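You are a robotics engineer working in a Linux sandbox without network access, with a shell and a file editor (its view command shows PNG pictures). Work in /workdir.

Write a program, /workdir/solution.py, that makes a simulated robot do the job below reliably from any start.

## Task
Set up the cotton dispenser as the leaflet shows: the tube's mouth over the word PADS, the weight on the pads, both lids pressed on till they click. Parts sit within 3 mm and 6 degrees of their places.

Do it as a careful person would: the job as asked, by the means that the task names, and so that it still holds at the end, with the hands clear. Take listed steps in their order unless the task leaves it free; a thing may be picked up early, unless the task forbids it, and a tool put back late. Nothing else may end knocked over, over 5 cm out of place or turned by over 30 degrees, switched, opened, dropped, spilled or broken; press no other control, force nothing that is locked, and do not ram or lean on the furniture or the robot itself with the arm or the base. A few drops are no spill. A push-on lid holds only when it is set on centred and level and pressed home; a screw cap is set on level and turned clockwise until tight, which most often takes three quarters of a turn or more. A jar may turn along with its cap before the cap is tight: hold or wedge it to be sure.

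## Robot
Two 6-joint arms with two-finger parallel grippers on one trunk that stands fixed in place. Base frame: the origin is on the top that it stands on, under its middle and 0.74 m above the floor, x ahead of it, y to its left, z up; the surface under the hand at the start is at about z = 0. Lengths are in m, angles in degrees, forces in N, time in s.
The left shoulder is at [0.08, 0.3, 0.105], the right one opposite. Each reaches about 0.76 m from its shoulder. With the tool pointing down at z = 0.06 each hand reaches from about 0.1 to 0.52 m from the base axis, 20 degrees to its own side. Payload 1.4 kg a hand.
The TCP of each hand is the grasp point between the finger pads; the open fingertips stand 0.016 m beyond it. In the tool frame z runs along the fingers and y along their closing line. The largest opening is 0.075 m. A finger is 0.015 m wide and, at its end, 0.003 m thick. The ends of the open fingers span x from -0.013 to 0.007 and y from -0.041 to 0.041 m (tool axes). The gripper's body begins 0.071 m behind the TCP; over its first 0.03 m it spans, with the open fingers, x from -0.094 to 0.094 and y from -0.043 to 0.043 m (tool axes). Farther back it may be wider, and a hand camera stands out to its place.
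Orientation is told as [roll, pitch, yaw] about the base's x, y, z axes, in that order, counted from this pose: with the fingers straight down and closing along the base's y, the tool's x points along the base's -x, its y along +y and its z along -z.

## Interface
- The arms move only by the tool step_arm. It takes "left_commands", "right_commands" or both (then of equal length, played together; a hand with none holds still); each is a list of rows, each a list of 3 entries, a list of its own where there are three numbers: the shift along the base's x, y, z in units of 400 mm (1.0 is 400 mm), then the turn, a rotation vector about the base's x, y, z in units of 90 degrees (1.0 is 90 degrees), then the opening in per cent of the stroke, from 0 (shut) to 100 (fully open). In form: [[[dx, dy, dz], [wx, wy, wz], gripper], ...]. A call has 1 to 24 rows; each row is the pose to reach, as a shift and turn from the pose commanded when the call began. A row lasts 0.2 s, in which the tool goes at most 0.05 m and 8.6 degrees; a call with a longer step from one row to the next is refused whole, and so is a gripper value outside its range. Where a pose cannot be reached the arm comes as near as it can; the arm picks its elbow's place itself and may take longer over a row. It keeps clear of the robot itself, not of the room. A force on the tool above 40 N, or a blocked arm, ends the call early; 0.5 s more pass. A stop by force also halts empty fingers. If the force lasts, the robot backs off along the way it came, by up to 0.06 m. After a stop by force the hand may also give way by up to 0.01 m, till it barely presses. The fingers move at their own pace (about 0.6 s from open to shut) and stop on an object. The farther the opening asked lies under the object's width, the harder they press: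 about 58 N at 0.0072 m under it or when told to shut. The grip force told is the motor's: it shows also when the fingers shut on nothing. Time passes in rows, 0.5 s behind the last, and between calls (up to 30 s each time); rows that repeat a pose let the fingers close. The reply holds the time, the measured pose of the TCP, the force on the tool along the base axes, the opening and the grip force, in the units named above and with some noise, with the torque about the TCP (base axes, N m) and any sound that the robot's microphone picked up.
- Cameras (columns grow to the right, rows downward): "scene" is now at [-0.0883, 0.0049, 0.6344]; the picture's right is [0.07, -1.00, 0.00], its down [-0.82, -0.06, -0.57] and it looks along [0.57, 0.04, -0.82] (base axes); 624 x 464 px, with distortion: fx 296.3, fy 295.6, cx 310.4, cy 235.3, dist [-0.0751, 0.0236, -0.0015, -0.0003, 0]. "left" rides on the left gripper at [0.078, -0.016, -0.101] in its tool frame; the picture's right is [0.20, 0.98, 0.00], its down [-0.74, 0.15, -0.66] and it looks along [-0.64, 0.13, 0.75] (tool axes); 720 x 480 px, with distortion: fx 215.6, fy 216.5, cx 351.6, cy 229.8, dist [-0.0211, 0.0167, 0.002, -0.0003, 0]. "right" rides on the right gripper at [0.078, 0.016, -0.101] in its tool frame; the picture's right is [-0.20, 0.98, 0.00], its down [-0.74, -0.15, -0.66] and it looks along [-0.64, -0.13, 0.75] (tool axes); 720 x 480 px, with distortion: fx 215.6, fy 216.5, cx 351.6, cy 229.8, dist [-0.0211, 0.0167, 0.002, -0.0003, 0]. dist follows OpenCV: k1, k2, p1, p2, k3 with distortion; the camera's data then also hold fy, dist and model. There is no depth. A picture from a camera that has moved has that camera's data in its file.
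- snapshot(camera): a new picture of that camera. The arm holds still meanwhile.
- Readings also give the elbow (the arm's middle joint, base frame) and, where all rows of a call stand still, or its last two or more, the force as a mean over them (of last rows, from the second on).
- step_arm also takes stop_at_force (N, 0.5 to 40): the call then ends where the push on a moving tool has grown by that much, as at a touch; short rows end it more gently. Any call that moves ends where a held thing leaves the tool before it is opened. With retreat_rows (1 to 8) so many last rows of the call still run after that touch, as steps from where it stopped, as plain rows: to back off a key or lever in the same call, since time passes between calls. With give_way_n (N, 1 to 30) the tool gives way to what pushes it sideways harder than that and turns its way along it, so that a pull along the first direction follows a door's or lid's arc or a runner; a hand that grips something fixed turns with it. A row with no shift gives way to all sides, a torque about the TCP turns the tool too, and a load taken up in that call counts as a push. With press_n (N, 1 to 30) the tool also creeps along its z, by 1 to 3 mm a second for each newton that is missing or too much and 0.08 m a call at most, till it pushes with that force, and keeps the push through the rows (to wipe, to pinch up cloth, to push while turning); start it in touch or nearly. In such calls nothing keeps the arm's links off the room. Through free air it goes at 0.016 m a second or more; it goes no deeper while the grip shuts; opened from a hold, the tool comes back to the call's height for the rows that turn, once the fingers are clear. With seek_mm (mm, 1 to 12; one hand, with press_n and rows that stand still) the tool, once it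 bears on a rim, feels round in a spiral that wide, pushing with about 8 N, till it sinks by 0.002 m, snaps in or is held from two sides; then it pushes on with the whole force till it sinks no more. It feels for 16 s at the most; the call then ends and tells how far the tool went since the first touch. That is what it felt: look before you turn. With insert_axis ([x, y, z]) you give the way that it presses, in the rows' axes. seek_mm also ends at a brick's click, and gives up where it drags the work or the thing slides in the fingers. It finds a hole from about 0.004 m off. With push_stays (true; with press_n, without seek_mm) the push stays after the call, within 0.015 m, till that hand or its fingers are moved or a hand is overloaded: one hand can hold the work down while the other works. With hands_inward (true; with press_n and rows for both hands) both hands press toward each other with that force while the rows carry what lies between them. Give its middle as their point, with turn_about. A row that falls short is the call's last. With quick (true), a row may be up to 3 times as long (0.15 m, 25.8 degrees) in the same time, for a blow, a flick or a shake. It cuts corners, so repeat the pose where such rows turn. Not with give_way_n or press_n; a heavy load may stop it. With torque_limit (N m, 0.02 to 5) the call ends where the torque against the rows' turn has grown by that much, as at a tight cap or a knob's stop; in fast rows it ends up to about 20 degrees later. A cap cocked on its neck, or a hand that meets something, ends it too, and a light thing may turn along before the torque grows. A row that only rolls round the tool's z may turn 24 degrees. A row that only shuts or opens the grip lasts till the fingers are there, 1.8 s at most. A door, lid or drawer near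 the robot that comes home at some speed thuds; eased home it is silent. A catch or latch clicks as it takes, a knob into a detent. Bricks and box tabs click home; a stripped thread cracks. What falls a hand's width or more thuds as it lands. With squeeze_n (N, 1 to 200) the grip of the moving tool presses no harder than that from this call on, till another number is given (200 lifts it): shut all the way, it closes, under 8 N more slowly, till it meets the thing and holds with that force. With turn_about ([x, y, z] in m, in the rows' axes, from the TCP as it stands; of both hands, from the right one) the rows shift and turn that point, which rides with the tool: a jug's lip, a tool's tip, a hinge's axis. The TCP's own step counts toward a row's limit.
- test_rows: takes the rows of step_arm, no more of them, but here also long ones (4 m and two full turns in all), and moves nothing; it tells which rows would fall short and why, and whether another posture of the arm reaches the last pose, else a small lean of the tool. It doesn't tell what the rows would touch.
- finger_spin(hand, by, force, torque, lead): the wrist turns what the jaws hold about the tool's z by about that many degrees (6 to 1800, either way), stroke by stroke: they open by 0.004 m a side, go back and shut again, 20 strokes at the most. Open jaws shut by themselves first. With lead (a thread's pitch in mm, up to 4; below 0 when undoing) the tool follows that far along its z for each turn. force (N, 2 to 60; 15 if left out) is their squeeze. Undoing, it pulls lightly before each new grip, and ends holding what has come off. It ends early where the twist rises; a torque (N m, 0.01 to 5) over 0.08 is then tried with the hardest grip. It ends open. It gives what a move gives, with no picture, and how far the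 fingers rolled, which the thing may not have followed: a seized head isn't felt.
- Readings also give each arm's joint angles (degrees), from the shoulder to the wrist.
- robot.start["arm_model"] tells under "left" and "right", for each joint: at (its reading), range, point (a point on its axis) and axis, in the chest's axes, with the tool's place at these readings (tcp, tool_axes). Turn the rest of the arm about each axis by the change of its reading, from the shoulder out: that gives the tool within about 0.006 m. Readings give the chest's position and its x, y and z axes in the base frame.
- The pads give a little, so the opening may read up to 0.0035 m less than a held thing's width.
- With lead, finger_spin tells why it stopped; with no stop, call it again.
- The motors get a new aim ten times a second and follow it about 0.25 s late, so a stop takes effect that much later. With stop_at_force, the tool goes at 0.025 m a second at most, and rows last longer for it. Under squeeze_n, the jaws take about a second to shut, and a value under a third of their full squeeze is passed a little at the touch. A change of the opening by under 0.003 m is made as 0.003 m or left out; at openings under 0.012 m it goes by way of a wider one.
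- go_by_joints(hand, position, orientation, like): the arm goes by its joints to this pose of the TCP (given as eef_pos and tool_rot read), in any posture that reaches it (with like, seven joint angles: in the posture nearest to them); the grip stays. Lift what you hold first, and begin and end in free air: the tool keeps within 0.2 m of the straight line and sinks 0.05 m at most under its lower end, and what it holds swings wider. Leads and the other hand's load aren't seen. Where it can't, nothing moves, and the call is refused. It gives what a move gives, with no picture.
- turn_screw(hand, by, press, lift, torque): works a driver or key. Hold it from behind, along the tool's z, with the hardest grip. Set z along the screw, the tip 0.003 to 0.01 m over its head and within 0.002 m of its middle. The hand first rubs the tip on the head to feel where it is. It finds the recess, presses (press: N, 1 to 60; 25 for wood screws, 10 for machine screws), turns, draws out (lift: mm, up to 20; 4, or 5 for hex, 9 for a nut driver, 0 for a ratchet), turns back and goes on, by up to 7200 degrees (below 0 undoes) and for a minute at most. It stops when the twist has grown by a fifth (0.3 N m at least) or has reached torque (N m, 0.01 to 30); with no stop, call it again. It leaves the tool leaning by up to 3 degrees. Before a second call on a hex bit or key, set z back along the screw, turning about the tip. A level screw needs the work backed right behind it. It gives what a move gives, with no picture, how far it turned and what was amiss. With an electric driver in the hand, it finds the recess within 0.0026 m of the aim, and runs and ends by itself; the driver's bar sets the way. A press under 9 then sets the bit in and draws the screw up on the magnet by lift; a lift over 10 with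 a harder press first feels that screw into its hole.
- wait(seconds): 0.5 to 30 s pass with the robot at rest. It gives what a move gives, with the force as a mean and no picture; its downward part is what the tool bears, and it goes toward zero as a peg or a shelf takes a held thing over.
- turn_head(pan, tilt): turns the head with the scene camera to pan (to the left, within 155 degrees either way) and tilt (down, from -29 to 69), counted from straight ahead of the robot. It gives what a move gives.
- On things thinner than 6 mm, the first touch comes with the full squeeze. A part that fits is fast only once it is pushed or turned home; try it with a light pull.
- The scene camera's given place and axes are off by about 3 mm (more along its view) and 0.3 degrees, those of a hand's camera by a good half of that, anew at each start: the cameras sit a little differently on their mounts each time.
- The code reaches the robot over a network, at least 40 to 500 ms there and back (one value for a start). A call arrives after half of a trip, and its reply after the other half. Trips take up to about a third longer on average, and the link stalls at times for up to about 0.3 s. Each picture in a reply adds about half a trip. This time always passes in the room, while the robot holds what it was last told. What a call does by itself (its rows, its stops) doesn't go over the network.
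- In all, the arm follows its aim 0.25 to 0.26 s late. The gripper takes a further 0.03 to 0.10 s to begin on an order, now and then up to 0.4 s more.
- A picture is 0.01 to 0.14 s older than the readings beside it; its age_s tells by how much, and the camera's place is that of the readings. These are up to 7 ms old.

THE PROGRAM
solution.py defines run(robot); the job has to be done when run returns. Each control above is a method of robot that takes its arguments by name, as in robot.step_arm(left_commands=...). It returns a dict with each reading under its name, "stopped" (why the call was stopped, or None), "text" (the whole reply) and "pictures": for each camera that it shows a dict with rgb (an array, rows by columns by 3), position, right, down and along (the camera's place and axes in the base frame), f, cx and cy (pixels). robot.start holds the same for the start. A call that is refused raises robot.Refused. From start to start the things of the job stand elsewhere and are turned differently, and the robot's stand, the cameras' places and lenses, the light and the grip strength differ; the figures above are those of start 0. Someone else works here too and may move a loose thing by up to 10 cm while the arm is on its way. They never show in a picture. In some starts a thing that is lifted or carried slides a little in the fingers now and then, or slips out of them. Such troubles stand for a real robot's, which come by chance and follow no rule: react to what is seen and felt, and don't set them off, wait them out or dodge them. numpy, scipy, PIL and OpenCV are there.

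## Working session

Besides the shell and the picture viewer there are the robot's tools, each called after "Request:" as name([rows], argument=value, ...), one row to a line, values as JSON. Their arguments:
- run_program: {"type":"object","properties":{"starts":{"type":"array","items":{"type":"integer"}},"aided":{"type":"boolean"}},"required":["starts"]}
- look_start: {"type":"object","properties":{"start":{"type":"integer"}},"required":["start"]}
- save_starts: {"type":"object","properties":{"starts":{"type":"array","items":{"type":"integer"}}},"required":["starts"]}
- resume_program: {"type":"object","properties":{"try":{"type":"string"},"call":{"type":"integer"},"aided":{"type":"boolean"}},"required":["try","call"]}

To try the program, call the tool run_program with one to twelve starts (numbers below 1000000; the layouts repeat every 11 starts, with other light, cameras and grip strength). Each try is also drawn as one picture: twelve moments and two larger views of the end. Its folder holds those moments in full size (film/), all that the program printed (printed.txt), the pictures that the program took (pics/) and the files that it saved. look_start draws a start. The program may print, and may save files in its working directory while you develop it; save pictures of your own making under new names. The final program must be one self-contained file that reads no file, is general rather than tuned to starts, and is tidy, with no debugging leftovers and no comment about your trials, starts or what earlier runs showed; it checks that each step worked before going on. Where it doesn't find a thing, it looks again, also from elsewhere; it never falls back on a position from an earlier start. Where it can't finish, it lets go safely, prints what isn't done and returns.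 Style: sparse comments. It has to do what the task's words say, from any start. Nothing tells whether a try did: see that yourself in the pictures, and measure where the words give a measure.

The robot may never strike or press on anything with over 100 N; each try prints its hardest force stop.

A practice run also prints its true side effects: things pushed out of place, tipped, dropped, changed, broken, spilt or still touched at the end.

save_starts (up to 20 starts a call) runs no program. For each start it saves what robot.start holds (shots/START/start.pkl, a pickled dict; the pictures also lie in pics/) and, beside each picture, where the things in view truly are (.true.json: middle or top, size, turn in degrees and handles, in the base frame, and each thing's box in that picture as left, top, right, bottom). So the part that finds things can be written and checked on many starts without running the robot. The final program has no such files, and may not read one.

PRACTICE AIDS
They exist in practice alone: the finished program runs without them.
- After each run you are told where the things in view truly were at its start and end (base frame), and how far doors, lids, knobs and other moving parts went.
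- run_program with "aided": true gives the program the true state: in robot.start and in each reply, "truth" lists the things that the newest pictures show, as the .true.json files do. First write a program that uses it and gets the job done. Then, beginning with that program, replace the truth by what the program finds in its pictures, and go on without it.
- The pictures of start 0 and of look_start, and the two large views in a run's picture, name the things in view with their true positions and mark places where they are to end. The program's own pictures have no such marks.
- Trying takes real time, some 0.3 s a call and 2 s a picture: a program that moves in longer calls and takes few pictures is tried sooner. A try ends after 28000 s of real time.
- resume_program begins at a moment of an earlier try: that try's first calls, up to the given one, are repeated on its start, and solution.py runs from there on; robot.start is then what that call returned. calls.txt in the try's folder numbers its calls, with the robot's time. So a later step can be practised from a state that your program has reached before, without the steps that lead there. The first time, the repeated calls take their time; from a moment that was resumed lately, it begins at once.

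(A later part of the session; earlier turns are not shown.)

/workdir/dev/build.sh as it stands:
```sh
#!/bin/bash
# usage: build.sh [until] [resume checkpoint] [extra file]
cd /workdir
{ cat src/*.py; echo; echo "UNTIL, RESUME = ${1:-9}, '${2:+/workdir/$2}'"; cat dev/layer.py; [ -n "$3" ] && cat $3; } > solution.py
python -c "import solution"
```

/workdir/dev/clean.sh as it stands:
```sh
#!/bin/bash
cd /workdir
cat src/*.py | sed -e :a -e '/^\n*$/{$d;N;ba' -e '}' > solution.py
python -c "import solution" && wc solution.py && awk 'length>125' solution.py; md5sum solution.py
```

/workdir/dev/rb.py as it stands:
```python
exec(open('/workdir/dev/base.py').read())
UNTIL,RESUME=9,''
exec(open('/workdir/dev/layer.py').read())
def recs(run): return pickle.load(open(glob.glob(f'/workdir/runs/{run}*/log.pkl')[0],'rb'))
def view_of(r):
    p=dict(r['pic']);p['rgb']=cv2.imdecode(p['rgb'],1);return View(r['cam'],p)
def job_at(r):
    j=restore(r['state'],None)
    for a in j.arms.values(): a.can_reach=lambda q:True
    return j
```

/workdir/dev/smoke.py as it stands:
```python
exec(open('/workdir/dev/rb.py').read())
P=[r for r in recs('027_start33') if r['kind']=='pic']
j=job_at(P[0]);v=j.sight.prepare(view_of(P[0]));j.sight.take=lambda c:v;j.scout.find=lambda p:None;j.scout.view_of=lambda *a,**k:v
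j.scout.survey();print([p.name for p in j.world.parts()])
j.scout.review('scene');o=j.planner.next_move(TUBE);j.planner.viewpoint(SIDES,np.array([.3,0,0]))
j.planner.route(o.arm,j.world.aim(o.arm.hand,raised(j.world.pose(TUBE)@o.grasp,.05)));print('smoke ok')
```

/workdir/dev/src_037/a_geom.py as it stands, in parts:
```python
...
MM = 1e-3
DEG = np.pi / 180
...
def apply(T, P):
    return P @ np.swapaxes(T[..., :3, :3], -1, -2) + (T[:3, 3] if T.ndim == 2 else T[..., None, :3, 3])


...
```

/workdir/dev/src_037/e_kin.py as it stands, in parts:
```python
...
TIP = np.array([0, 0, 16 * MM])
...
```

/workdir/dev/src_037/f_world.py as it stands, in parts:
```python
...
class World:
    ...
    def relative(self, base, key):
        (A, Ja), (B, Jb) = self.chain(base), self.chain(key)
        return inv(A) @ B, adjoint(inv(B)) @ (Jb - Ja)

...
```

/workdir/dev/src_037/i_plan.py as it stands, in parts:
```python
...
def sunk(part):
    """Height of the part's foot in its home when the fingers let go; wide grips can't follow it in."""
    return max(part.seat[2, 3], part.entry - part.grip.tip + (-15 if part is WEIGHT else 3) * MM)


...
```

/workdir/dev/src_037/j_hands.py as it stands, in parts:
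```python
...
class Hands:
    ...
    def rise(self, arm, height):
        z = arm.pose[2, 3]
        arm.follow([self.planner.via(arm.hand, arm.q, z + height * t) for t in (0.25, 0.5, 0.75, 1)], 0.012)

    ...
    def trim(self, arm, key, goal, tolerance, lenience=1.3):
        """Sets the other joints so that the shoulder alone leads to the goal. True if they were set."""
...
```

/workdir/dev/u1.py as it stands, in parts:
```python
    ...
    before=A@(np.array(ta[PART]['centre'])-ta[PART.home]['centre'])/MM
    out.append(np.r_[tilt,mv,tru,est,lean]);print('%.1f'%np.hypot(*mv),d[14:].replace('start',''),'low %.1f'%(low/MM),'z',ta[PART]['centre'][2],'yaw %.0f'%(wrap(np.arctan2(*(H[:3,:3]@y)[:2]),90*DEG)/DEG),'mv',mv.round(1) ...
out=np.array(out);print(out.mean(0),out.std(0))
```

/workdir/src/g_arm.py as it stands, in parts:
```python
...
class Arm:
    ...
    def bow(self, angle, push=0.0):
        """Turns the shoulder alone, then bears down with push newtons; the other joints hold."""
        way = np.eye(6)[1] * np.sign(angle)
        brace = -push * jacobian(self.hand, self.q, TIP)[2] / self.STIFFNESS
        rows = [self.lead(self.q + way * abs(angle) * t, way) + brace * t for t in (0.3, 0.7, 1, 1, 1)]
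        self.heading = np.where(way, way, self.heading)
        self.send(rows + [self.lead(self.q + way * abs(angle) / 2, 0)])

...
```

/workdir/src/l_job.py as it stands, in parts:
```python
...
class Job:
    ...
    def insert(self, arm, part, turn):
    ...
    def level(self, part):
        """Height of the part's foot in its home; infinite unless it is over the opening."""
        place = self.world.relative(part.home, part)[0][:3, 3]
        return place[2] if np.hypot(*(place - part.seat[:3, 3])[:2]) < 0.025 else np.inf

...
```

```bash
cd /workdir && sed -n 460,519p runs/042_start132/out.txt | sed 's/  */ /g; s/\[ /[/g' | cut -c1-170
```

```text
[229 410] == insert bud sheaf real 612s
[232 418] !! width 0.0343 0.034 16.2
[232 418] follow right to [55. 32. -39. -29. -0. -3.] miss [0.02 0.54 -0.87 0.25 -0.09 -0.2 ] mm [1.1 1.6 0.2] F [3.5 4.4 3. ]
[233 418] obs right block True q0.74 s1 n39 d [0.4 0. 0.5 0.1 -0.1 -0.1] err [1.2 2.1 0. ] 0.1
[233 418] obs right jar True q0.58 s1 n84 d [0.1 0.1 -0.3 0.1 0. 0.2] err [1.7 2.2 -0.3] -0.1
[233 418] obs right bud sheaf True q0.53 s41 n52 q0.77 s4 n52 d [-0.3 2.1 -6.4 0.4 -0.1 0. ] err [1.5 2.9 -0. ] 0.0
[234 421] follow right to [55. 31. -36. -31. -0. -3.] miss [-0.09 -0.13 0.5 -0.76 -0.17 -0.15] mm [1.8 0.6 -0.5] F [1.1 1.8 0.4]
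[235 422] stroke [0 0 1 0 -1 0] by [0. 0. 0.56 0. 0.26 0. ] miss [-0.05 0.06 -0.64 0.11 0.07 0.03]
[236 424] stroke [0 0 1 0 -1 1] by [0. 0. 0.49 0. 0.11 0.2 ] miss [0.05 0.06 -0.91 0.07 0.05 0.17]
[237 426] stroke [0 0 1 0 0 1] by [0. 0. 0.81 0. 0. 0.24] miss [-0.04 -0.02 -0.09 -0.01 0.11 -0.14]
[237 426] trim [-2.17 -1.21 -4.8 0.14 -0.12 0.42] -> [-0.04 -0.5 -2.31 0.18 -0.43 -0.28]
[238 426] obs right block True q0.76 s2 n45 d [0.4 -0.4 -0.3 -0. -0.1 -0.2] err [1.2 2.2 0. ] 0.1
[238 426] obs right jar True q0.60 s0 n84 d [0.2 0.1 -0.1 0. 0. 0. ] err [1.8 2.3 -0.4] -0.0
[238 426] obs right bud sheaf True q0.76 s10 n52 q0.79 s0 n52 d [-0. 0. -0.9 -0.1 0.1 -0. ] err [2.5 3. -0.2] 0.0
[239 428] follow right to [55. 31. -36. -31. 0. -2.] miss [0.09 0.13 0.5 -0.1 0.02 0.12] mm [-1. -0.1 -3.9] F [-0.4 0.4 0.1]
[240 430] stroke [0 0 0 1 -1 0] by [0. 0. 0. -0.3 -0.14 0. ] miss [-0. 0.1 -0.18 -0.11 -0.08 0.02]
[241 432] stroke [0 0 -1 0 0 1] by [0. 0. 0.33 0. 0. -0.24] miss [-0.01 -0.1 1.04 -0.08 0.03 -0.12]
[242 434] stroke [0 0 0 1 0 1] by [0. 0. 0. -0.67 0. 0.07] miss [-0.02 0.1 -0.13 -0.31 0. -0.1 ]
[243 436] stroke [0 0 0 1 0 0] by [0. 0. 0. 0.39 0. 0. ] miss [-0.01 -0.08 0.34 -0.45 0.01 -0. ]
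[243 436] trim [1.39 0.94 -1.38 0.63 -0.37 -0.19] -> [-0.61 -0.93 4.44 -0.08 0.05 0.26]
[244 436] obs right block True q0.74 s2 n49 d [-0.6 0.1 -0.1 0. 0. -0. ] err [1.2 2.1 0. ] 0.1
[244 436] obs right jar True q0.60 s1 n83 d [0.1 0.2 -0.1 0. 0. -0.1] err [1.9 2.4 -0.4] 0.9
[244 436] obs right bud sheaf True q0.79 s3 n52 q0.80 s0 n52 d [-0. 0. -0.3 -0. 0. -0. ] err [2. 3.7 -0.6] 0.0
[245 438] follow right to [55. 31. -37. -30. -0. -3.] miss [0.08 0.13 -0.36 0.46 -0.2 -0.14] mm [-0.6 -0.5 0.2] F [0.4 1.6 1.7]
[245 438] trim [0.64 0.85 -5.7 0.8 -0.43 0.15] -> [0.64 0.85 -5.7 0.8 -0.43 0.15]
[246 438] obs right block True q0.74 s1 n46 d [-0.3 0.4 0. 0.1 0. -0. ] err [1.2 2.1 0. ] 0.1
[246 438] obs right jar True q0.58 s0 n83 d [0.1 0.1 -0.1 -0. 0. -0. ] err [2. 2.4 -0.5] 0.9
[246 438] obs right bud sheaf True q0.78 s1 n52 q0.79 s0 n52 d [-0. 0. -0.2 -0. 0. -0. ] err [1.7 3.1 -0.4] -0.0
[246 438] trim [0.74 0.91 -5.54 0.76 -0.49 0.08] -> [0.74 0.91 -5.54 0.76 -0.49 0.08]
[247 440] bow 1.30 push 0 moved [-0. 1.75 0.09 -0. -0.11 -0. ] F [-1.5 -3.9 -5.3]
[247 440] lower rest [-0.46 -1.63 -4.83 -1.75 1.05 -0.17]
[248 442] bow 0.78 push 0 moved [-0. 0.92 0.12 -0.04 0.01 0.05] F [-0.3 -1.3 -1.7]
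[248 442] lower rest [-0.59 -2.14 -2.65 -2.59 1.6 -0.14]
[249 447] follow right to [55. 28. -18. -45. -0. -3.] miss [0.05 0.44 0.11 0.28 -0.17 -0.07] mm [-0.7 -1. -4.9] F [-0.2 1.9 0.1]
[249 447] lower rest [-1.23 -2.17 -4.91 -0.68 0.39 -0.15]
[250 447] obs right block True q0.66 s1 n73 d [0.6 -0.5 0.4 0.1 -0.1 0. ] err [1.3 2.1 0. ] 0.1
[250 447] obs right jar True q0.50 s1 n78 d [0.1 0.1 0. -0. 0. -0.1] err [2.1 2.5 -0.5] 0.8
[250 447] obs right bud sheaf True q0.75 s1 n52 q0.75 s0 n52 d [-0. -0. -0. 0.1 -0. -0. ] err [1.9 2.6 -0.5] -0.0
[251 449] bow -0.50 push 0 moved [0.04 0.01 -0.08 0.01 -0.1 -0.03] F [0.8 0.3 -0.8]
[252 449] obs right block True q0.68 s0 n73 d [-0. -0. -0. 0. -0. 0.] err [1.3 2.1 0. ] 0.1
[252 449] obs right jar True q0.50 s0 n77 d [0.1 0. -0. -0. -0. -0.1] err [2.2 2.5 -0.5] 0.7
[252 449] obs right bud sheaf True q0.73 s1 n52 q0.73 s0 n52 d [0. 0. -0.1 0. -0. -0. ] err [2. 2.6 -0.4] 0.0
[253 451] bow -0.50 push 0 moved [-0.05 -0.05 0.08 -0.09 -0.07 0.07] F [0.3 0.7 0.5]
[254 451] obs right block True q0.67 s2 n73 d [0.2 -0.2 -0.1 -0. -0.1 0. ] err [1.3 2.1 0. ] 0.1
[254 451] obs right jar True q0.51 s1 n78 d [0.1 -0. -0. 0. 0. -0. ] err [2.2 2.5 -0.4] 0.7
[254 451] obs right bud sheaf True q0.74 s1 n52 q0.76 s0 n52 d [0. 0. -0. 0.1 -0. -0. ] err [2.2 2.5 -0.2] 0.0
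[255 453] bow -0.50 push 0 moved [0. -0.03 0.02 -0.02 -0.14 -0.02] F [0.2 0.1 0.2]
[256 453] obs right block True q0.67 s1 n73 d [0.1 -0.1 -0. 0. -0. -0. ] err [1.3 2.1 0. ] 0.1
[256 453] obs right jar True q0.51 s1 n79 d [0.1 -0. -0. 0. 0. -0. ] err [2.2 2.6 -0.4] 0.7
[256 453] obs right bud sheaf True q0.73 s0 n52 q0.73 s0 n52 d [-0. 0. -0.1 0. 0. -0. ] err [2.2 2.6 -0. ] -0.0
[257 456] bow -0.50 push 0 moved [0.04 -0.15 0.05 -0.11 -0.01 0.05] F [0.3 1.5 -0.6]
[258 456] obs right block True q0.69 s0 n72 d [-0. 0.1 -0. 0. 0. -0. ] err [1.3 2.1 0. ] 0.1
[258 456] obs right jar True q0.48 s0 n80 d [0. 0. 0. 0. 0. -0.1] err [2.3 2.6 -0.4] 0.6
[258 456] obs right bud sheaf True q0.71 s0 n52 q0.71 s0 n52 d [-0. 0. 0. 0. -0. -0.] err [2.2 2.9 -0.8] -0.0
[259 457] grip (0.043000000000000003,) width 42.9 0.0
[260 460] follow right to [55. 29. -28. -36. -0. -3.] miss [-0.02 -0.09 0.01 0.08 -0.09 0.01] mm [0.1 -0.6 0.5] F [1.3 1.9 0.7]
[261 460] obs right block True q0.64 s0 n59 d [0. -0.3 -0.2 -0. -0. -0.1] err [1.3 2.1 0. ] 0.1
[261 460] obs right jar True q0.69 s1 n94 d [0.1 0.1 -0.1 0. 0.1 -0.1] err [2.3 2.6 -0.5] 0.6
[261 460] obs right bud sheaf True q0.66 s3 n51 d [-1.6 -1.9 -0.7 0.3 -0. -0. ] err [1.7 2.6 -0.7] -0.0
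[261 460] == true in block [8.6 -0.7 42. ] yaw -0.0 est in home [0.43 2.32 5.23 -0.1 -0.33 -97.52]
```

```bash
cd /workdir && python - <<'E'
import sys
sys.path.insert(0,'dev'); from ed import sub
sub('l_', """            if self.level(part) < sunk(part) - 2.5 * MM:
                arm.bow(-0.5 * DEG)
            elif hands.trim(""", """            if apply(world.relative(part.home, arm.tool)[0], TIP)[2] < part.entry + 2 * MM:
                hands.rise(arm, 6 * MM)
            if hands.trim(""")
E
cat src/f_world.py src/k_scout.py; grep -n "^TIP\|FINGER_OUTLINE" src/*.py
```

```text
# ---------------------------------------------------------------- where everything is

class World:
    """Kalman filter over a tree of poses: the parts, the cameras, and the arms with their errors."""

    WANDER = sigmas(1.0, 1.0, 0.25, 0.25)

    def __init__(self):
        self.slot, self.parent, self.told, self.value = {}, {}, {}, {}
        self.posture, self.heading = {}, {}
        self.cov = np.zeros((0, 0))
        self.put('scene', np.eye(4), sigmas(3.5, 7, 0.35, 0.35))

    def add_arm(self, hand, q, mount):
        self.posture[hand], self.heading[hand], self.told[hand] = q, np.zeros(6), mount
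        self.put((hand, 'zero'), np.zeros(6), np.array([1.2, 1.2, 1.2, 2.2, 2.2, 2.2]) * DEG)
        self.put((hand, 'play'), np.array([-0.2, 0, 0, 0, -0.2, -0.1]) * DEG, np.full(6, 0.1 * DEG))
        self.put((hand, 'root'), frame(ROOTS[hand]), sigmas(7, 6, 0.7, 0.7))
        self.put((hand, 'tool'), np.eye(4), self.WANDER, (hand, 'root'))
        self.put(hand, np.eye(4), sigmas(1.8, 3.5, 0.2, 0.2), (hand, 'tool'))

    def put(self, key, value, sigma, parent=None):
        if key not in self.slot:
            self.slot[key] = slice(len(self.cov), len(self.cov) + 6)
            self.cov = np.pad(self.cov, (0, 6))
        i = self.slot[key]
        self.cov[i] = self.cov[:, i] = 0
        self.cov[i, i] = np.diag(sigma ** 2)
        self.parent[key], self.value[key] = parent, value

    def forget(self, part):
        self.value.pop(part, None)
        self.parent[part] = None

    def save(self):
        return dict(self.slot), dict(self.parent), dict(self.value), self.cov.copy()

    def restore(self, saved):
        self.slot, self.parent, self.value, self.cov = (item.copy() for item in saved)

    def parts(self):
        return [key for key in self.value if isinstance(key, Part)]

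    def offset(self, hand):
        return self.value[hand, 'zero'] + self.value[hand, 'play'] * self.heading[hand]

    def chain(self, key):
        """A pose in the base frame, and its twist per error of the state."""
        if key is None:
            return np.eye(4), np.zeros((6, len(self.cov)))
        T, J = self.chain(self.parent[key])
        if isinstance(key, tuple) and key[1] == 'tool':
            hand = key[0]
            tool, points, axes = skeleton(hand, self.posture[hand] + self.offset(hand))
            T = T @ frame(-ROOTS[hand])
            J[:, self.slot[hand, 'zero']] = adjoint(T) @ np.c_[np.cross(points, axes), axes].T
            J[:, self.slot[hand, 'play']] = J[:, self.slot[hand, 'zero']] * self.heading[hand]
            T = T @ tool
        T = T @ self.told.get(key, np.eye(4)) @ self.value[key]
        J[:, self.slot[key]] = adjoint(T)
        return T, J

    def pose(self, key):
        return self.chain(key)[0]

    def middle(self, part):
        return apply(self.pose(part), UP * part.height / 2)

    def relative(self, base, key):
        (A, Ja), (B, Jb) = self.chain(base), self.chain(key)
        return inv(A) @ B, adjoint(inv(B)) @ (Jb - Ja)

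    def stand(self, hand):
        return self.value[hand, 'root'] @ frame(-ROOTS[hand])

    def aim(self, hand, T):
        """The joint readings with which the tool truly is at T."""
        return inverse(hand, inv(self.stand(hand)) @ T @ inv(self.value[hand, 'tool'])) - self.offset(hand)

    def reach(self, hand, q):
        return self.stand(hand) @ forward(hand, q + self.offset(hand)) @ self.value[hand, 'tool']

    def move(self, hand, q, heading):
        """New joint readings; the error that the arm's model leaves over fades with the way gone."""
        key = hand, 'tool'
        keep, i = np.exp(-np.linalg.norm(q - self.posture[hand]) / (50 * DEG)), self.slot[key]
        self.value[key] = twist(keep * untwist(self.value[key]))
        self.cov[i] *= keep
        self.cov[:, i] *= keep
        self.cov[i, i] += np.diag(self.WANDER ** 2) * (1 - keep ** 2)
        self.posture[hand], self.heading[hand] = q, heading

    def jolt(self, key, sigma, height=0.0):
        """Covariance of a disturbance along the base's axes, about a point on the part's axis."""
        A = adjoint(frame(UP * height, self.pose(key)[:3, :3].T))
        return A * sigma ** 2 @ A.T

    def loosen(self, key, cov):
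        self.cov[self.slot[key], self.slot[key]] += cov

    def attach(self, key, parent):
        self.value[key], H = self.relative(parent, key)
        self.parent[key] = parent
        self.cov[self.slot[key]] = H @ self.cov
        self.cov[:, self.slot[key]] = self.cov @ H.T

    def update(self, H, info, pull, floor=0.0):
        gain = self.cov @ H.T @ np.linalg.inv(np.eye(len(H)) + info @ (H @ self.cov @ H.T + floor))
        step = gain @ pull
        self.cov -= gain @ info @ H @ self.cov
        self.cov = (self.cov + self.cov.T) / 2
        for key, value in self.value.items():
            d = step[self.slot[key]]
            self.value[key] = value + d if value.ndim == 1 else value @ twist(d)

    def assume(self, base, key, T, sigma):
        """Takes in that the pose of key on base is T, within sigma."""
        M, H = self.relative(base, key)
        self.update(H, np.diag(sigma ** -2), untwist(inv(M) @ T) / sigma ** 2)


# ---------------------------------------------------------------- keeping track of the parts

NUDGED = sigmas(4, 0.1, 0.05, 4)
SLIPPED = np.array([1.2 * MM, 0.2 * MM, 1.2 * MM, 0.4 * DEG, 3 * DEG, 0.4 * DEG])
SEARCH_ORDER = (BLOCK, TONER, BUDS, ROUND_LID, SQUARE_LID, PADS, TUBE, JAR, WEIGHT)


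class Scout:
    """Finds the parts, and finds them again when they have moved."""

    def __init__(self, robot, world, sight, planner, hands):
        self.robot, self.world, self.sight, self.planner, self.hands = robot, world, sight, planner, hands
        self.shunned = {part: [] for part in SEARCH_ORDER}  # places where a find did not bear a closer look
        self.lost = {}  # where a part was when it dropped or vanished
        self.backdrops = []  # scene pictures from before that
        self.sure = set()  # seen again from close by
        self.plain = set()  # not too faint for the scene camera

    def slack(self, part):
        """Covariance of what may have happened to the part unnoticed."""
        world = self.world
        if world.parent[part] is None:
            return world.jolt(part, NUDGED)
        if world.parent[part] is part.home:
            return world.jolt(part, sigmas(1.5, min(12, (part.entry - part.seat[2, 3]) / MM / 2), 3, 3))
        A = adjoint(inv(world.value[part]) @ frame(TIP / 2))
        return A * SLIPPED ** 2 @ A.T + world.jolt(part, sigmas(0, 0.3 * (part.height - part.grip.tip) / MM, 0, 2))

    def sees(self, view, part):
        seen = self.sight.observe(view, part, self.slack(part), part in self.sure)
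        far = np.linalg.norm(self.world.middle(part) - self.world.pose(view.name)[:3, 3])
        telling = far < 0.34 or (view.name == 'scene' and part in self.plain)
        if seen and view.name == 'scene':
            self.plain.add(part)
        elif seen and far < (0.5 if part in (*LIDS, BUDS, TONER) else 0.36):
            self.sure.add(part)
        return seen if seen or telling else None

    def doubt(self, part):
        self.sure.discard(part)
        self.plain.discard(part)

    def dismiss(self, part):
        self.shunned[part] = self.shunned[part][-3:] + [self.world.pose(part)[:2, 3]]
        self.world.forget(part)

    def search(self, view, part, around=None):
        """Looks for the part on the table, or only around a point; first on its home if it fell there."""
        self.doubt(part)
        poses, shunned = stances(part), self.shunned[part] * (view.name == 'scene')
        astray = part in (BUDS, TONER) and (part in self.lost or self.planner.whim)
        area = self.planner.table(0.1 if astray else 0.005)
        if around is not None:
            area = np.clip(around[:2] + [[-0.12], [0.12]], *area)
        if part in self.lost and part.home in self.world.value:
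            rim = apply(self.world.pose(part.home), np.r_[part.seat[:2, 3], part.entry])
            if np.hypot(*(rim - self.lost[part])[:2]) < 0.06 and self.sight.search(
                    view, part, [raised(T, rim[2]) for T in poses], rim[:2] + [[-0.03], [0.03]], shunned):
                return True
            poses += fallen_stances(part, bool(view.stale.any() or self.planner.whim))
        return self.sight.search(view, part, poses, area, shunned)

    def track(self, view, part):
        """Like sees, for a loose part; if it is gone, it is looked for round about."""
        seen = self.sees(view, part)
        if seen is False:
            middle = self.world.middle(part)
            if part in self.sure:
                self.lost[part] = middle
            self.search(view, part, middle)
        return seen

    def loose_parts(self):
        return [part for part in SEARCH_ORDER if part in self.world.value and self.world.parent[part] is None]

    def review(self, camera):
        view = self.sight.take(camera)
        for part in self.loose_parts():
            self.track(view, part)
        return view

    def view_of(self, point, hands=SIDES, ignore=()):
        arm, T = self.planner.viewpoint(hands, np.r_[point[:2], max(point[2] - 0.06, 0)], ignore)
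        arm.grip(STROKE)
        self.hands.travel(arm, T)
        return self.review(arm.hand)

    def look(self, arm, part):
        """Updates the block, the part and its home from the hand's camera; whether the part shows."""
        world, view = self.world, self.sight.take(arm.hand)
        if self.sees(view, BLOCK) is False and self.track(self.sight.take('scene'), BLOCK) is False:
            raise Trouble('the block has moved')
        if world.parent[part] is not None:
            if part.home is not BLOCK:
                self.sight.observe(view, part.home)
            return self.sees(view, part)
        seen = self.track(view, part)
        if seen is False:
            raise Trouble(f'the {part.name} is not where it was')
        T = world.pose(part)
        if seen and (lean_of(T) < 45 * DEG or is_lying_jar(part, T)) and self.sight.face(view, part):
            raise Trouble(f'the {part.name} faces another way')
        return seen

    def confirm(self, part):
        """Takes a close look at a part in doubt, and forgets it unless it is there."""
        for _ in range(2):
            if part in self.loose_parts() and part not in self.sure:
                with suppress(Trouble):
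                    view = self.view_of(self.world.middle(part), ignore=[part])
                    if part in self.sure:
                        self.sight.face(view, part, part in self.lost)
        if part in self.loose_parts() and part not in self.sure:
            self.dismiss(part)
        return part in self.world.value

    def views(self, part):
        """Pictures from ever more places, each of where the part is likeliest after those before."""
        group = STEPS[:4] if part in STEPS[:4] else STEPS[4:]
        hints = [self.world.middle(other) for other in group if other in self.world.value] or [(0.35, 0, 0)]
        spots = self.planner.open_table(part, 0.13, 0.5, 0.03, 0.03)
        apart = np.linalg.norm(spots[:, None] - spots, axis=2)
        odds = np.exp(-np.linalg.norm((spots - self.lost.get(part, np.mean(hints, 0)))[:, :2], axis=1) / 0.2)
        self.hands.park()
        view = self.review('scene')
        for backdrop in self.backdrops * (part in self.lost):
            view.compare(backdrop, apply(inv(view.told), self.lost[part] * [1, 1, 0]))
        yield view
        odds *= (0.6 if part in (TUBE, JAR) else 0.25) ** self.sight.reveals(view, part, spots)
        for _ in range(10):
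            k = np.argmax(odds * ((apart < 0.1) @ odds))
            odds[apart[k] < 0.05] *= 0.1
            with suppress(Trouble):
                view = self.view_of(spots[k])
                odds *= 0.05 ** self.sight.reveals(view, part, spots, 0.4)
                yield view
        self.hands.park()
        for pan in (30, -30, 0):
            self.robot.turn_head(pan=pan, tilt=58)
            yield self.sight.take('scene')

    def find(self, part):
        if not self.confirm(part) and not any(self.search(view, part) and self.confirm(part) for view in self.views(part)):
            raise Trouble(f'the {part.name} is nowhere to be seen')

    def survey(self):
        """Maps the table, calibrates each arm on the block, and makes sure of every part."""
        sight, planner, view = self.sight, self.planner, self.sight.take('scene')
        self.backdrops = [view, view]
        planner.wall = sight.find_line(view, 1, (0.39, 0.9), -MIXES[BRIGHT], 10) or planner.wall
        planner.tape = sight.find_line(view, 1, (-0.6, 0), MIXES[BAMBOO], 6) or planner.tape
        for part in (*LEAFLETS, *SEARCH_ORDER):
            if part not in self.world.value:
                sight.search(view, part, stances(part), BACK_OF_TABLE if part in LEAFLETS else planner.table())
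        self.find(BLOCK)
        for hand in SIDES:
            self.view_of(self.world.middle(BLOCK), [hand])
        for part in STEPS[::-1]:
            self.find(part)


src/e_kin.py:58:TIP = np.array([0, 0, 16 * MM])
src/e_kin.py:59:FINGER_OUTLINE = np.array([[5.4, 24.4, -50.5], [5.4, 8, -11.3], [5, 3.5, 16], [5, 0.7, 16], [-5.5, 0.7, 16.3],
src/e_kin.py:73:    for side, P in zip((-1, 1), fingers(FINGER_OUTLINE, width)):
src/e_kin.py:81:    pieces = fingers(FINGER_OUTLINE[1:6], width) + fingers(np.r_[FINGER_OUTLINE[[0, 1, 5]], FINGER_ROOT], width)
```

```bash
cd /workdir && sed "s/'low %.1f'%(low\/MM)/'low %.1f tip %.1f'%(low\/MM,(apply(ja.world.relative(PART.home,(a['cam'],'tool'))[0],TIP)[2]-PART.entry)\/MM)/" dev/u1.py > /tmp/u1b.py && timeout 550 python /tmp/u1b.py buds '[34][026]' 2>&1 | sort -k4 -n | cut -c1-60 | head -14
```

```text
3.2 040_113 low -4.6 tip -1.0 z 0.083 yaw 30 mv [-2.3  2.2] 
1.0 032_58 low -1.8 tip 1.8 z 0.085 yaw 29 mv [-0.9 -0.5] be
[36.1   0.08 -0.09 -0.36  0.05 -0.16  0.11  0.44 -0.  ] [4.3
0.0 030_47 low -0.3 tip 3.5 z 0.087 yaw 30 mv [0. 0.] before
2.0 032_64 low 1.0 tip 4.1 z 0.085 yaw 30 mv [-1.9 -0.7] bef
0.0 032_65 low 1.3 tip 3.8 z 0.087 yaw 17 mv [0. 0.] before 
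0.0 030_46 low 1.9 tip 4.7 z 0.088 yaw 28 mv [0. 0.] before 
0.0 030_50 low 2.0 tip 5.1 z 0.089 yaw 22 mv [0. 0.] before 
0.0 042_128 low 2.0 tip 5.2 z 0.084 yaw -45 mv [0. 0.] befor
0.0 030_40 low 2.1 tip 5.3 z 0.089 yaw 45 mv [0. 0.] before 
0.0 036_103 low 2.2 tip 5.3 z 0.086 yaw 35 mv [0. 0.] before
1.0 040_121 low 2.5 tip 5.5 z 0.087 yaw 8 mv [-0.8 -0.6] bef
1.0 042_135 low 2.5 tip 6.4 z 0.084 yaw 30 mv [-0.9 -0.5] be
0.0 032_63 low 2.6 tip 5.5 z 0.088 yaw 30 mv [0. 0.] before 
```

```bash
cd /workdir && cat src/a_geom.py src/h_sight.py
```

```text
"""Assembles the cotton dispenser: tube, pads, weight, round lid, jar, buds, square lid, toner.

Edge models of the parts are fitted to the pictures. One Kalman filter holds the parts' poses
together with the errors of arms and cameras, and every grasp and insertion is aimed by it.
Poses are 4x4 matrices in metres; a part's origin is the middle of its foot, its front is -y.
"""
from collections import namedtuple
from contextlib import suppress
from copy import copy
from itertools import combinations, product

import cv2
import numpy as np
from scipy.spatial.transform import Rotation

MM = 1e-3
DEG = np.pi / 180
UP = np.array([0.0, 0.0, 1.0])
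DOWN = np.diag([-1.0, 1.0, -1.0])
SIDES = {'left': 1, 'right': -1}
YAWS = np.arange(0, 360, 7.5) * DEG
TILTS = np.r_[-60:-10:10, -10:66:5] * DEG


class Trouble(Exception):
    """A step did not go as it should."""


class Shortfall(Trouble):
    """The robot kept an arm from going all the way."""


# ---------------------------------------------------------------- geometry

def rot(v):
    return cv2.Rodrigues(np.asarray(v, float))[0]


def spin(axis, angle):
    R = np.zeros(np.shape(angle) + (3, 3))
    i, j = (axis + 1) % 3, (axis + 2) % 3
    R[..., axis, axis] = 1
    R[..., i, i] = R[..., j, j] = np.cos(angle)
    R[..., j, i], R[..., i, j] = np.sin(angle), -np.sin(angle)
    return R


def rotvec(R):
    return Rotation.from_matrix(R).as_rotvec()


def frame(p=(0, 0, 0), R=np.eye(3)):
    T = np.zeros(np.broadcast_shapes(np.shape(p)[:-1], np.shape(R)[:-2]) + (4, 4))
    T[..., :3, :3], T[..., :3, 3], T[..., 3, 3] = R, p, 1
    return T


def upright(x, y, z=0.0, yaw=0.0):
    return frame((x, y, z), spin(2, yaw))


def pointing(yaw, tilt):
    """Tool axes with the jaws closing level and the fingers leaning toward yaw by tilt."""
    return spin(2, yaw) @ spin(1, -tilt) @ DOWN


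def twist(v):
    return frame(v[:3], rot(v[3:]))


def untwist(T):
    return np.r_[T[:3, 3], rotvec(T[:3, :3])]


def inv(T):
    return frame(-T[:3, :3].T @ T[:3, 3], T[:3, :3].T)


def adjoint(T):
    A = np.zeros((6, 6))
    A[:3, :3] = A[3:, 3:] = T[:3, :3]
    A[:3, 3:] = np.cross(T[:3, 3], T[:3, :3].T).T
    return A


def apply(T, P):
    return P @ np.swapaxes(T[..., :3, :3], -1, -2) + (T[:3, 3] if T.ndim == 2 else T[..., None, :3, 3])


def raised(T, dz):
    return frame(np.multiply.outer(dz, UP)) @ T


def sigmas(level, height, lean, yaw):
    """Standard deviations of a pose, from millimetres and degrees."""
    return np.array([level * MM, level * MM, height * MM, lean * DEG, lean * DEG, yaw * DEG])


def unit(v):
    return v / np.maximum(np.linalg.norm(v, axis=-1, keepdims=True), 1e-12)


def wrap(a, period=2 * np.pi):
    return (a + period / 2) % period - period / 2


def yaw_of(T):
    return np.arctan2(T[1, 0] - T[0, 1], T[0, 0] + T[1, 1])


def lean_of(T):
    return np.arccos(np.clip(T[2, 2], -1, 1))


# ---------------------------------------------------------------- looking

RESTING = sigmas(10, 0.25, 0.1, 12)
LYING = sigmas(10, 1, 1.5, 12)
PROPPED = sigmas(10, 4, 7, 12)
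BACK_OF_TABLE = np.array([[0.42, -0.75], [0.7, 0.45]])
MODEL_ERROR = np.diag(sigmas(0.12, 0.2, 0.1, 0.15) ** 2)


def stances(part):
    if part in LEAFLETS:
        return [upright(0, 0, 0, a * DEG) @ LEAFLET_STANCE for a in range(-108, -71, 3)]
    step = {BLOCK: 6, TUBE: 30, TONER: 30}.get(part, 11.25) * DEG
    return [upright(0, 0, 0, a) for a in np.arange(0, max(part.period - 0.01, 0.01), step)]


def fallen_stances(part, propped):
    """How a dropped part may come to rest: fallen over, and also propped on something if asked."""
    low = part.height < 0.04
    poses = [raised(T, BLOCK.height) for T in stances(part)[::2]] * propped
    for lean in np.r_[part.leans / DEG, ((15,) if low else (70, 110) if part is TONER else (70,)) * propped].round():
        period = {90: 180, 180: 90}.get(lean, 360) if part in TWO_ENDED else 360
        poses += [upright(0, 0, 0, a * DEG) @ part.leaning(lean * DEG) for a in range(0, period, 24 if low else 12)]
    return poses


def freedom(part, T):
    """How far a part that seems to rest at T may be off that pose."""
    if part in LEAFLETS:
        return sigmas(10, 5, 2, 3)
    if T[2, 3] < MM:
        return RESTING
    return LYING if np.abs(lean_of(T) - part.leans).min() < 3 * DEG else PROPPED


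def outdoes(fit, rival):
    return fit.quality > rival.quality + 0.04 + 0.008 * max(fit.strain - rival.strain, 0)


def is_lying_jar(part, T):
    return part is JAR and abs(T[2, 2]) < 0.7


def end_for_end(part):
    return frame(UP * part.height, spin(0, np.pi))


class Sight:
    """Takes pictures and feeds what they show to the filter."""

    def __init__(self, robot, world, arms):
        self.robot, self.world, self.arms = robot, world, arms

    def take(self, camera):
        return self.prepare(View(camera, self.robot.snapshot(camera=camera)['pictures'][camera]))

    def prepare(self, view):
        world = self.world
        if view.name == 'scene':
            world.told['scene'] = view.told
        else:
            self.arms[view.name].sync(view.told @ inv(world.told[view.name]))
        back = inv(world.pose(view.name))
        around = unit(np.array([d for d in product((-1, 0, 1), repeat=3) if any(d)]))
        for hand, arm in self.arms.items():
            q, stand = arm.q + world.offset(hand), back @ world.stand(hand)
            view.cover(apply(stand, np.vstack([ROOTS[hand] - UP * dz + around * 0.042 for dz in (0, 0.075)])))
            centres, radii = balls(hand, q[None], arm.width)
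            if hand == view.name:
                centres, radii = centres[:, UPPER_ARM], radii[UPPER_ARM]
                view.cover(apply(stand @ upright(*ROOTS[hand], q[0]) @ frame(LINKS[0], spin(1, q[1])), BRACKET))
                for hull in gripper_hulls(arm.width):
                    view.cover(apply(back @ world.pose(arm.tool), hull))
            for centre, radius in zip(centres[0], radii):
                view.cover(apply(stand, centre + around * max(0.95 * radius, 0.014)))
        return view

    def find_fingers(self, view):
        """Calibrates a hand camera against the fingers in its picture."""
        arm = self.arms[view.name]
        M, H = self.world.relative(view.name, arm.tool)
        fit = view.fit(finger_shape(arm.width), M, H @ self.world.cov @ H.T + MODEL_ERROR, masked=False)
        if fit and fit.quality > 0.6:
            self.world.update(H, fit.info, fit.pull, MODEL_ERROR)

    def find_line(self, view, axis, span, mix, half):
        """Where a line on the table that stands out in the colour mix crosses an axis, or None."""
        far, along = np.arange(*span, 0.003), np.arange(-0.05, 0.55, 0.005)
        P = np.zeros((len(far), len(along), 3))
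        P[..., axis], P[..., 1 - axis] = far[:, None], along
        P = apply(inv(self.world.pose(view.name)), P)
        uv = view.project(P)
        tone = np.where(view.shows(P, uv), np.log(view.sample(uv) + 1) @ mix, np.nan)
        ridge = tone[half:-half] - np.maximum(tone[:-2 * half], tone[2 * half:])
        ridge = np.nan_to_num(ridge.clip(-0.1, 0.15)).mean(1)
        return far[half + ridge.argmax()] if ridge.max() > 0.015 else None

    def screens(self, view, part):
        back = inv(self.world.pose(view.name))
        return [(other.screen, back @ self.world.pose(other)) for other in self.world.parts()
                if other is not part and (other.shape.solids or other is not part.home)]

    def share(self, view, part, M):
        """How much of the part's outline nothing hides."""
        shape = part.shape_at(self.world.pose(view.name) @ M)
        return len(view.outline(shape, M, self.screens(view, part))) / max(len(view.outline(shape, M, framed=False)), 1)

    def reveals(self, view, part, spots, reach=np.inf):
        """How much of the part the picture would show at each of the spots on the table."""
        corners = np.r_[np.eye(3), -np.eye(3)[:2]] * [0.02, 0.02, part.height / 2]
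        P = apply(inv(self.world.pose(view.name)), (spots[:, None] + corners).reshape(-1, 3))
        seen = view.shows(P, view.project(P)) & (np.linalg.norm(P, axis=1) < reach)
        for other, pose in self.screens(view, part):
            seen &= ~other.hides(inv(pose)[:3, 3], apply(inv(pose), P))
        return seen.reshape(len(spots), -1).mean(1)

    def observe(self, view, part, slack=None, sure=False):
        """Whether the part shows where it is believed to be; None if the picture can't tell.

        slack is the covariance of a disturbance that it may or may not have met.
        A part that has been made sure of before needs less proof.
        """
        world, screens, shape = self.world, self.screens(view, part), part.shape_at(self.world.pose(part))
        M, H = world.relative(view.name, part)
        share, fixed = self.share(view, part, M), part is BLOCK or isinstance(world.parent[part], Part)
        if share < (0.12 if fixed else 0.6 if view.name == 'scene' else 0.3):
            return None
        proof = 0.8 * shape.proof if view.name == 'scene' else min(shape.proof, 0.34) if sure else shape.proof
        prior = H @ world.cov @ H.T + 4 * MODEL_ERROR
        fit = view.fit(shape, M, prior, screens)
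        if slack is not None and not (fixed and fit and fit.quality > 0.4):
            loose = view.fit(shape, M, prior + slack, screens)
            if loose and loose.quality > proof and (not fit or fit.strain > 14 or outdoes(loose, fit)):
                world.loosen(part, slack)
                fit = loose
        if not fit or fit.quality < 0.7 * proof or fit.strain > 40:
            return False if len(view.outline(shape, M, screens)) > 24 else None
        if fit.quality < proof:
            return None
        world.update(H, fit.info, fit.pull, MODEL_ERROR * max(1.0, (np.linalg.norm(M[:3, 3]) / 0.2) ** 2))
        return True

    def shortlist(self, part, poses):
        """The first few poses that differ, cut through nothing, and touch something if they need a prop."""
        others = [(other.body, inv(self.world.pose(other))) for other in self.world.parts() if other is not part]
        kept = []
        for T in poses:
            alike = sum(np.linalg.norm((T - K)[:3, 3]) + abs(T - K)[2, 2] / 10 < 0.02 for K in kept)
            if alike < 2 and len(kept) < (13 if freedom(part, T) is RESTING else 11):
                gap = min((depth_into(body, apply(back @ T, part.hull)).min() for body, back in others), default=1)
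                if part not in STEPS or -0.009 < gap < (0.012 if freedom(part, T) is PROPPED else 9):
                    kept.append(T)
        return kept

    def candidates(self, view, part, poses, area):
        """Scores and poses of the part's fits to what neither other parts nor long lines explain, best first."""
        world, camera, covered = self.world, self.world.pose(view.name), view.covered.copy()
        view.covered |= view.stale
        perch = max(T[2, 3] * (lean_of(T) < DEG) for T in poses)
        for other in world.parts():
            props = perch > 0.02 if other is BLOCK else perch > 0.05 and world.parent[other] is not None
            if other is not part and not props:
                view.cover(apply(inv(camera) @ world.pose(other), other.hull), 1)
        found, steps = [], camera[:2, :3] * max(part.height, 2 * part.radius)
        for rank, T in enumerate(self.shortlist(part, view.scan(part, camera, poses, area))):
            shape, M = part.shape_at(T, True), inv(camera) @ T
            A = adjoint(frame(UP * part.height / 2, T[:3, :3].T))
            prior = A * sigmas(4, 4, max(0.7, freedom(part, T)[3] / DEG), 12 if part in STEPS else 3) ** 2 @ A.T
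            fit = view.fit(shape, M, prior) if rank < 5 else view.refine(shape, M, prior, M)
            if fit and fit.count > 20:
                seen, whole = (view.outline(shape, fit.pose, framed=f)[:, 11].sum() + 1 for f in (True, False))
                beside = [min(view.support(shape, frame(s * step) @ fit.pose) for s in (-1, 1)) for step in steps]
                line = max(0, *beside) * (part in STEPS and lean_of(T) > 10 * DEG)
                score = (view.support(shape, fit.pose) + 2 * (fit.quality * seen - line)) / 3 / max(seen, 0.7 * whole)
                found.append((score - 0.003 * fit.strain - max(shape.proof - 0.05, 0.3), T))
        view.covered = covered
        return sorted(found, key=lambda f: -f[0])

    def likeness(self, view, part, T):
        M = inv(self.world.pose(view.name)) @ T
        if is_lying_jar(part, T):
            top = max(upright(0, 0, 0, YAWS[::12]), key=lambda turn: (T @ turn)[2, 1])
            return max(view.support(JAR_FLANK, M @ raised(top, z * MM)) for z in np.linspace(-6, 6, 17))
        return view.support(part.shape, M, 0.4 * (part is not JAR))

    def face(self, view, part, upset=False):
        """Tries the part in all poses with the same outline; True if it fits better in another one."""
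        T = self.world.pose(part)
        turns = upright(0, 0, 0, np.arange(-12, 348, 6) * DEG if part in (TUBE, TONER) else np.zeros(5))
        if part in (TUBE, JAR) and (upset or lean_of(T) > 45 * DEG):
            turns = np.r_[turns, turns @ end_for_end(part)]
        support = [self.likeness(view, part, T @ turn) for turn in turns]
        if max(support) > max(support[:5]) + 2:
            self.enter(view, part, T @ turns[np.argmax(support)])
            return True
        return False

    def suppose(self, part, T):
        self.world.put(part, T, np.zeros(6))
        self.world.loosen(part, self.world.jolt(part, freedom(part, T), part.height / 2))

    def enter(self, view, part, T):
        self.suppose(part, T)
        return self.observe(view, part)

    def search(self, view, part, poses, area, shunned=()):
        """Looks for the part on the table, and enters it if it is found."""
        before = self.world.save()
        for score, T in self.candidates(view, part, poses, area):
            if score > 0 and all(np.hypot(*(T[:2, 3] - spot)) > 0.012 for spot in shunned):
                if self.enter(view, part, T):
                    self.face(view, part)
                    return True
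                self.world.restore(before)
        return False
```

```bash
cd /workdir && dev/build.sh && timeout 500 python dev/smoke.py 2>&1 | tail -2; dev/clean.sh; python -m pyflakes solution.py 2>&1 | head; cp -r src dev/src_043; cp solution.py dev/baseline_043.py; grep -n "open(\|pickle\|print(" solution.py
```

```text
['leaflet', 'leaflet', 'block', 'toner', 'bud sheaf', 'round lid', 'square lid', 'pad stack', 'tube', 'weight']
smoke ok
 1920 12099 94838 solution.py
b97f9033fd8797aa059f974a22ec8116  solution.py
python3.13: No module named pyflakes
1900:                print(f'Setback: {trouble}.')
1920:        print('Not done:', ', '.join(job.undone()) + '.')
```

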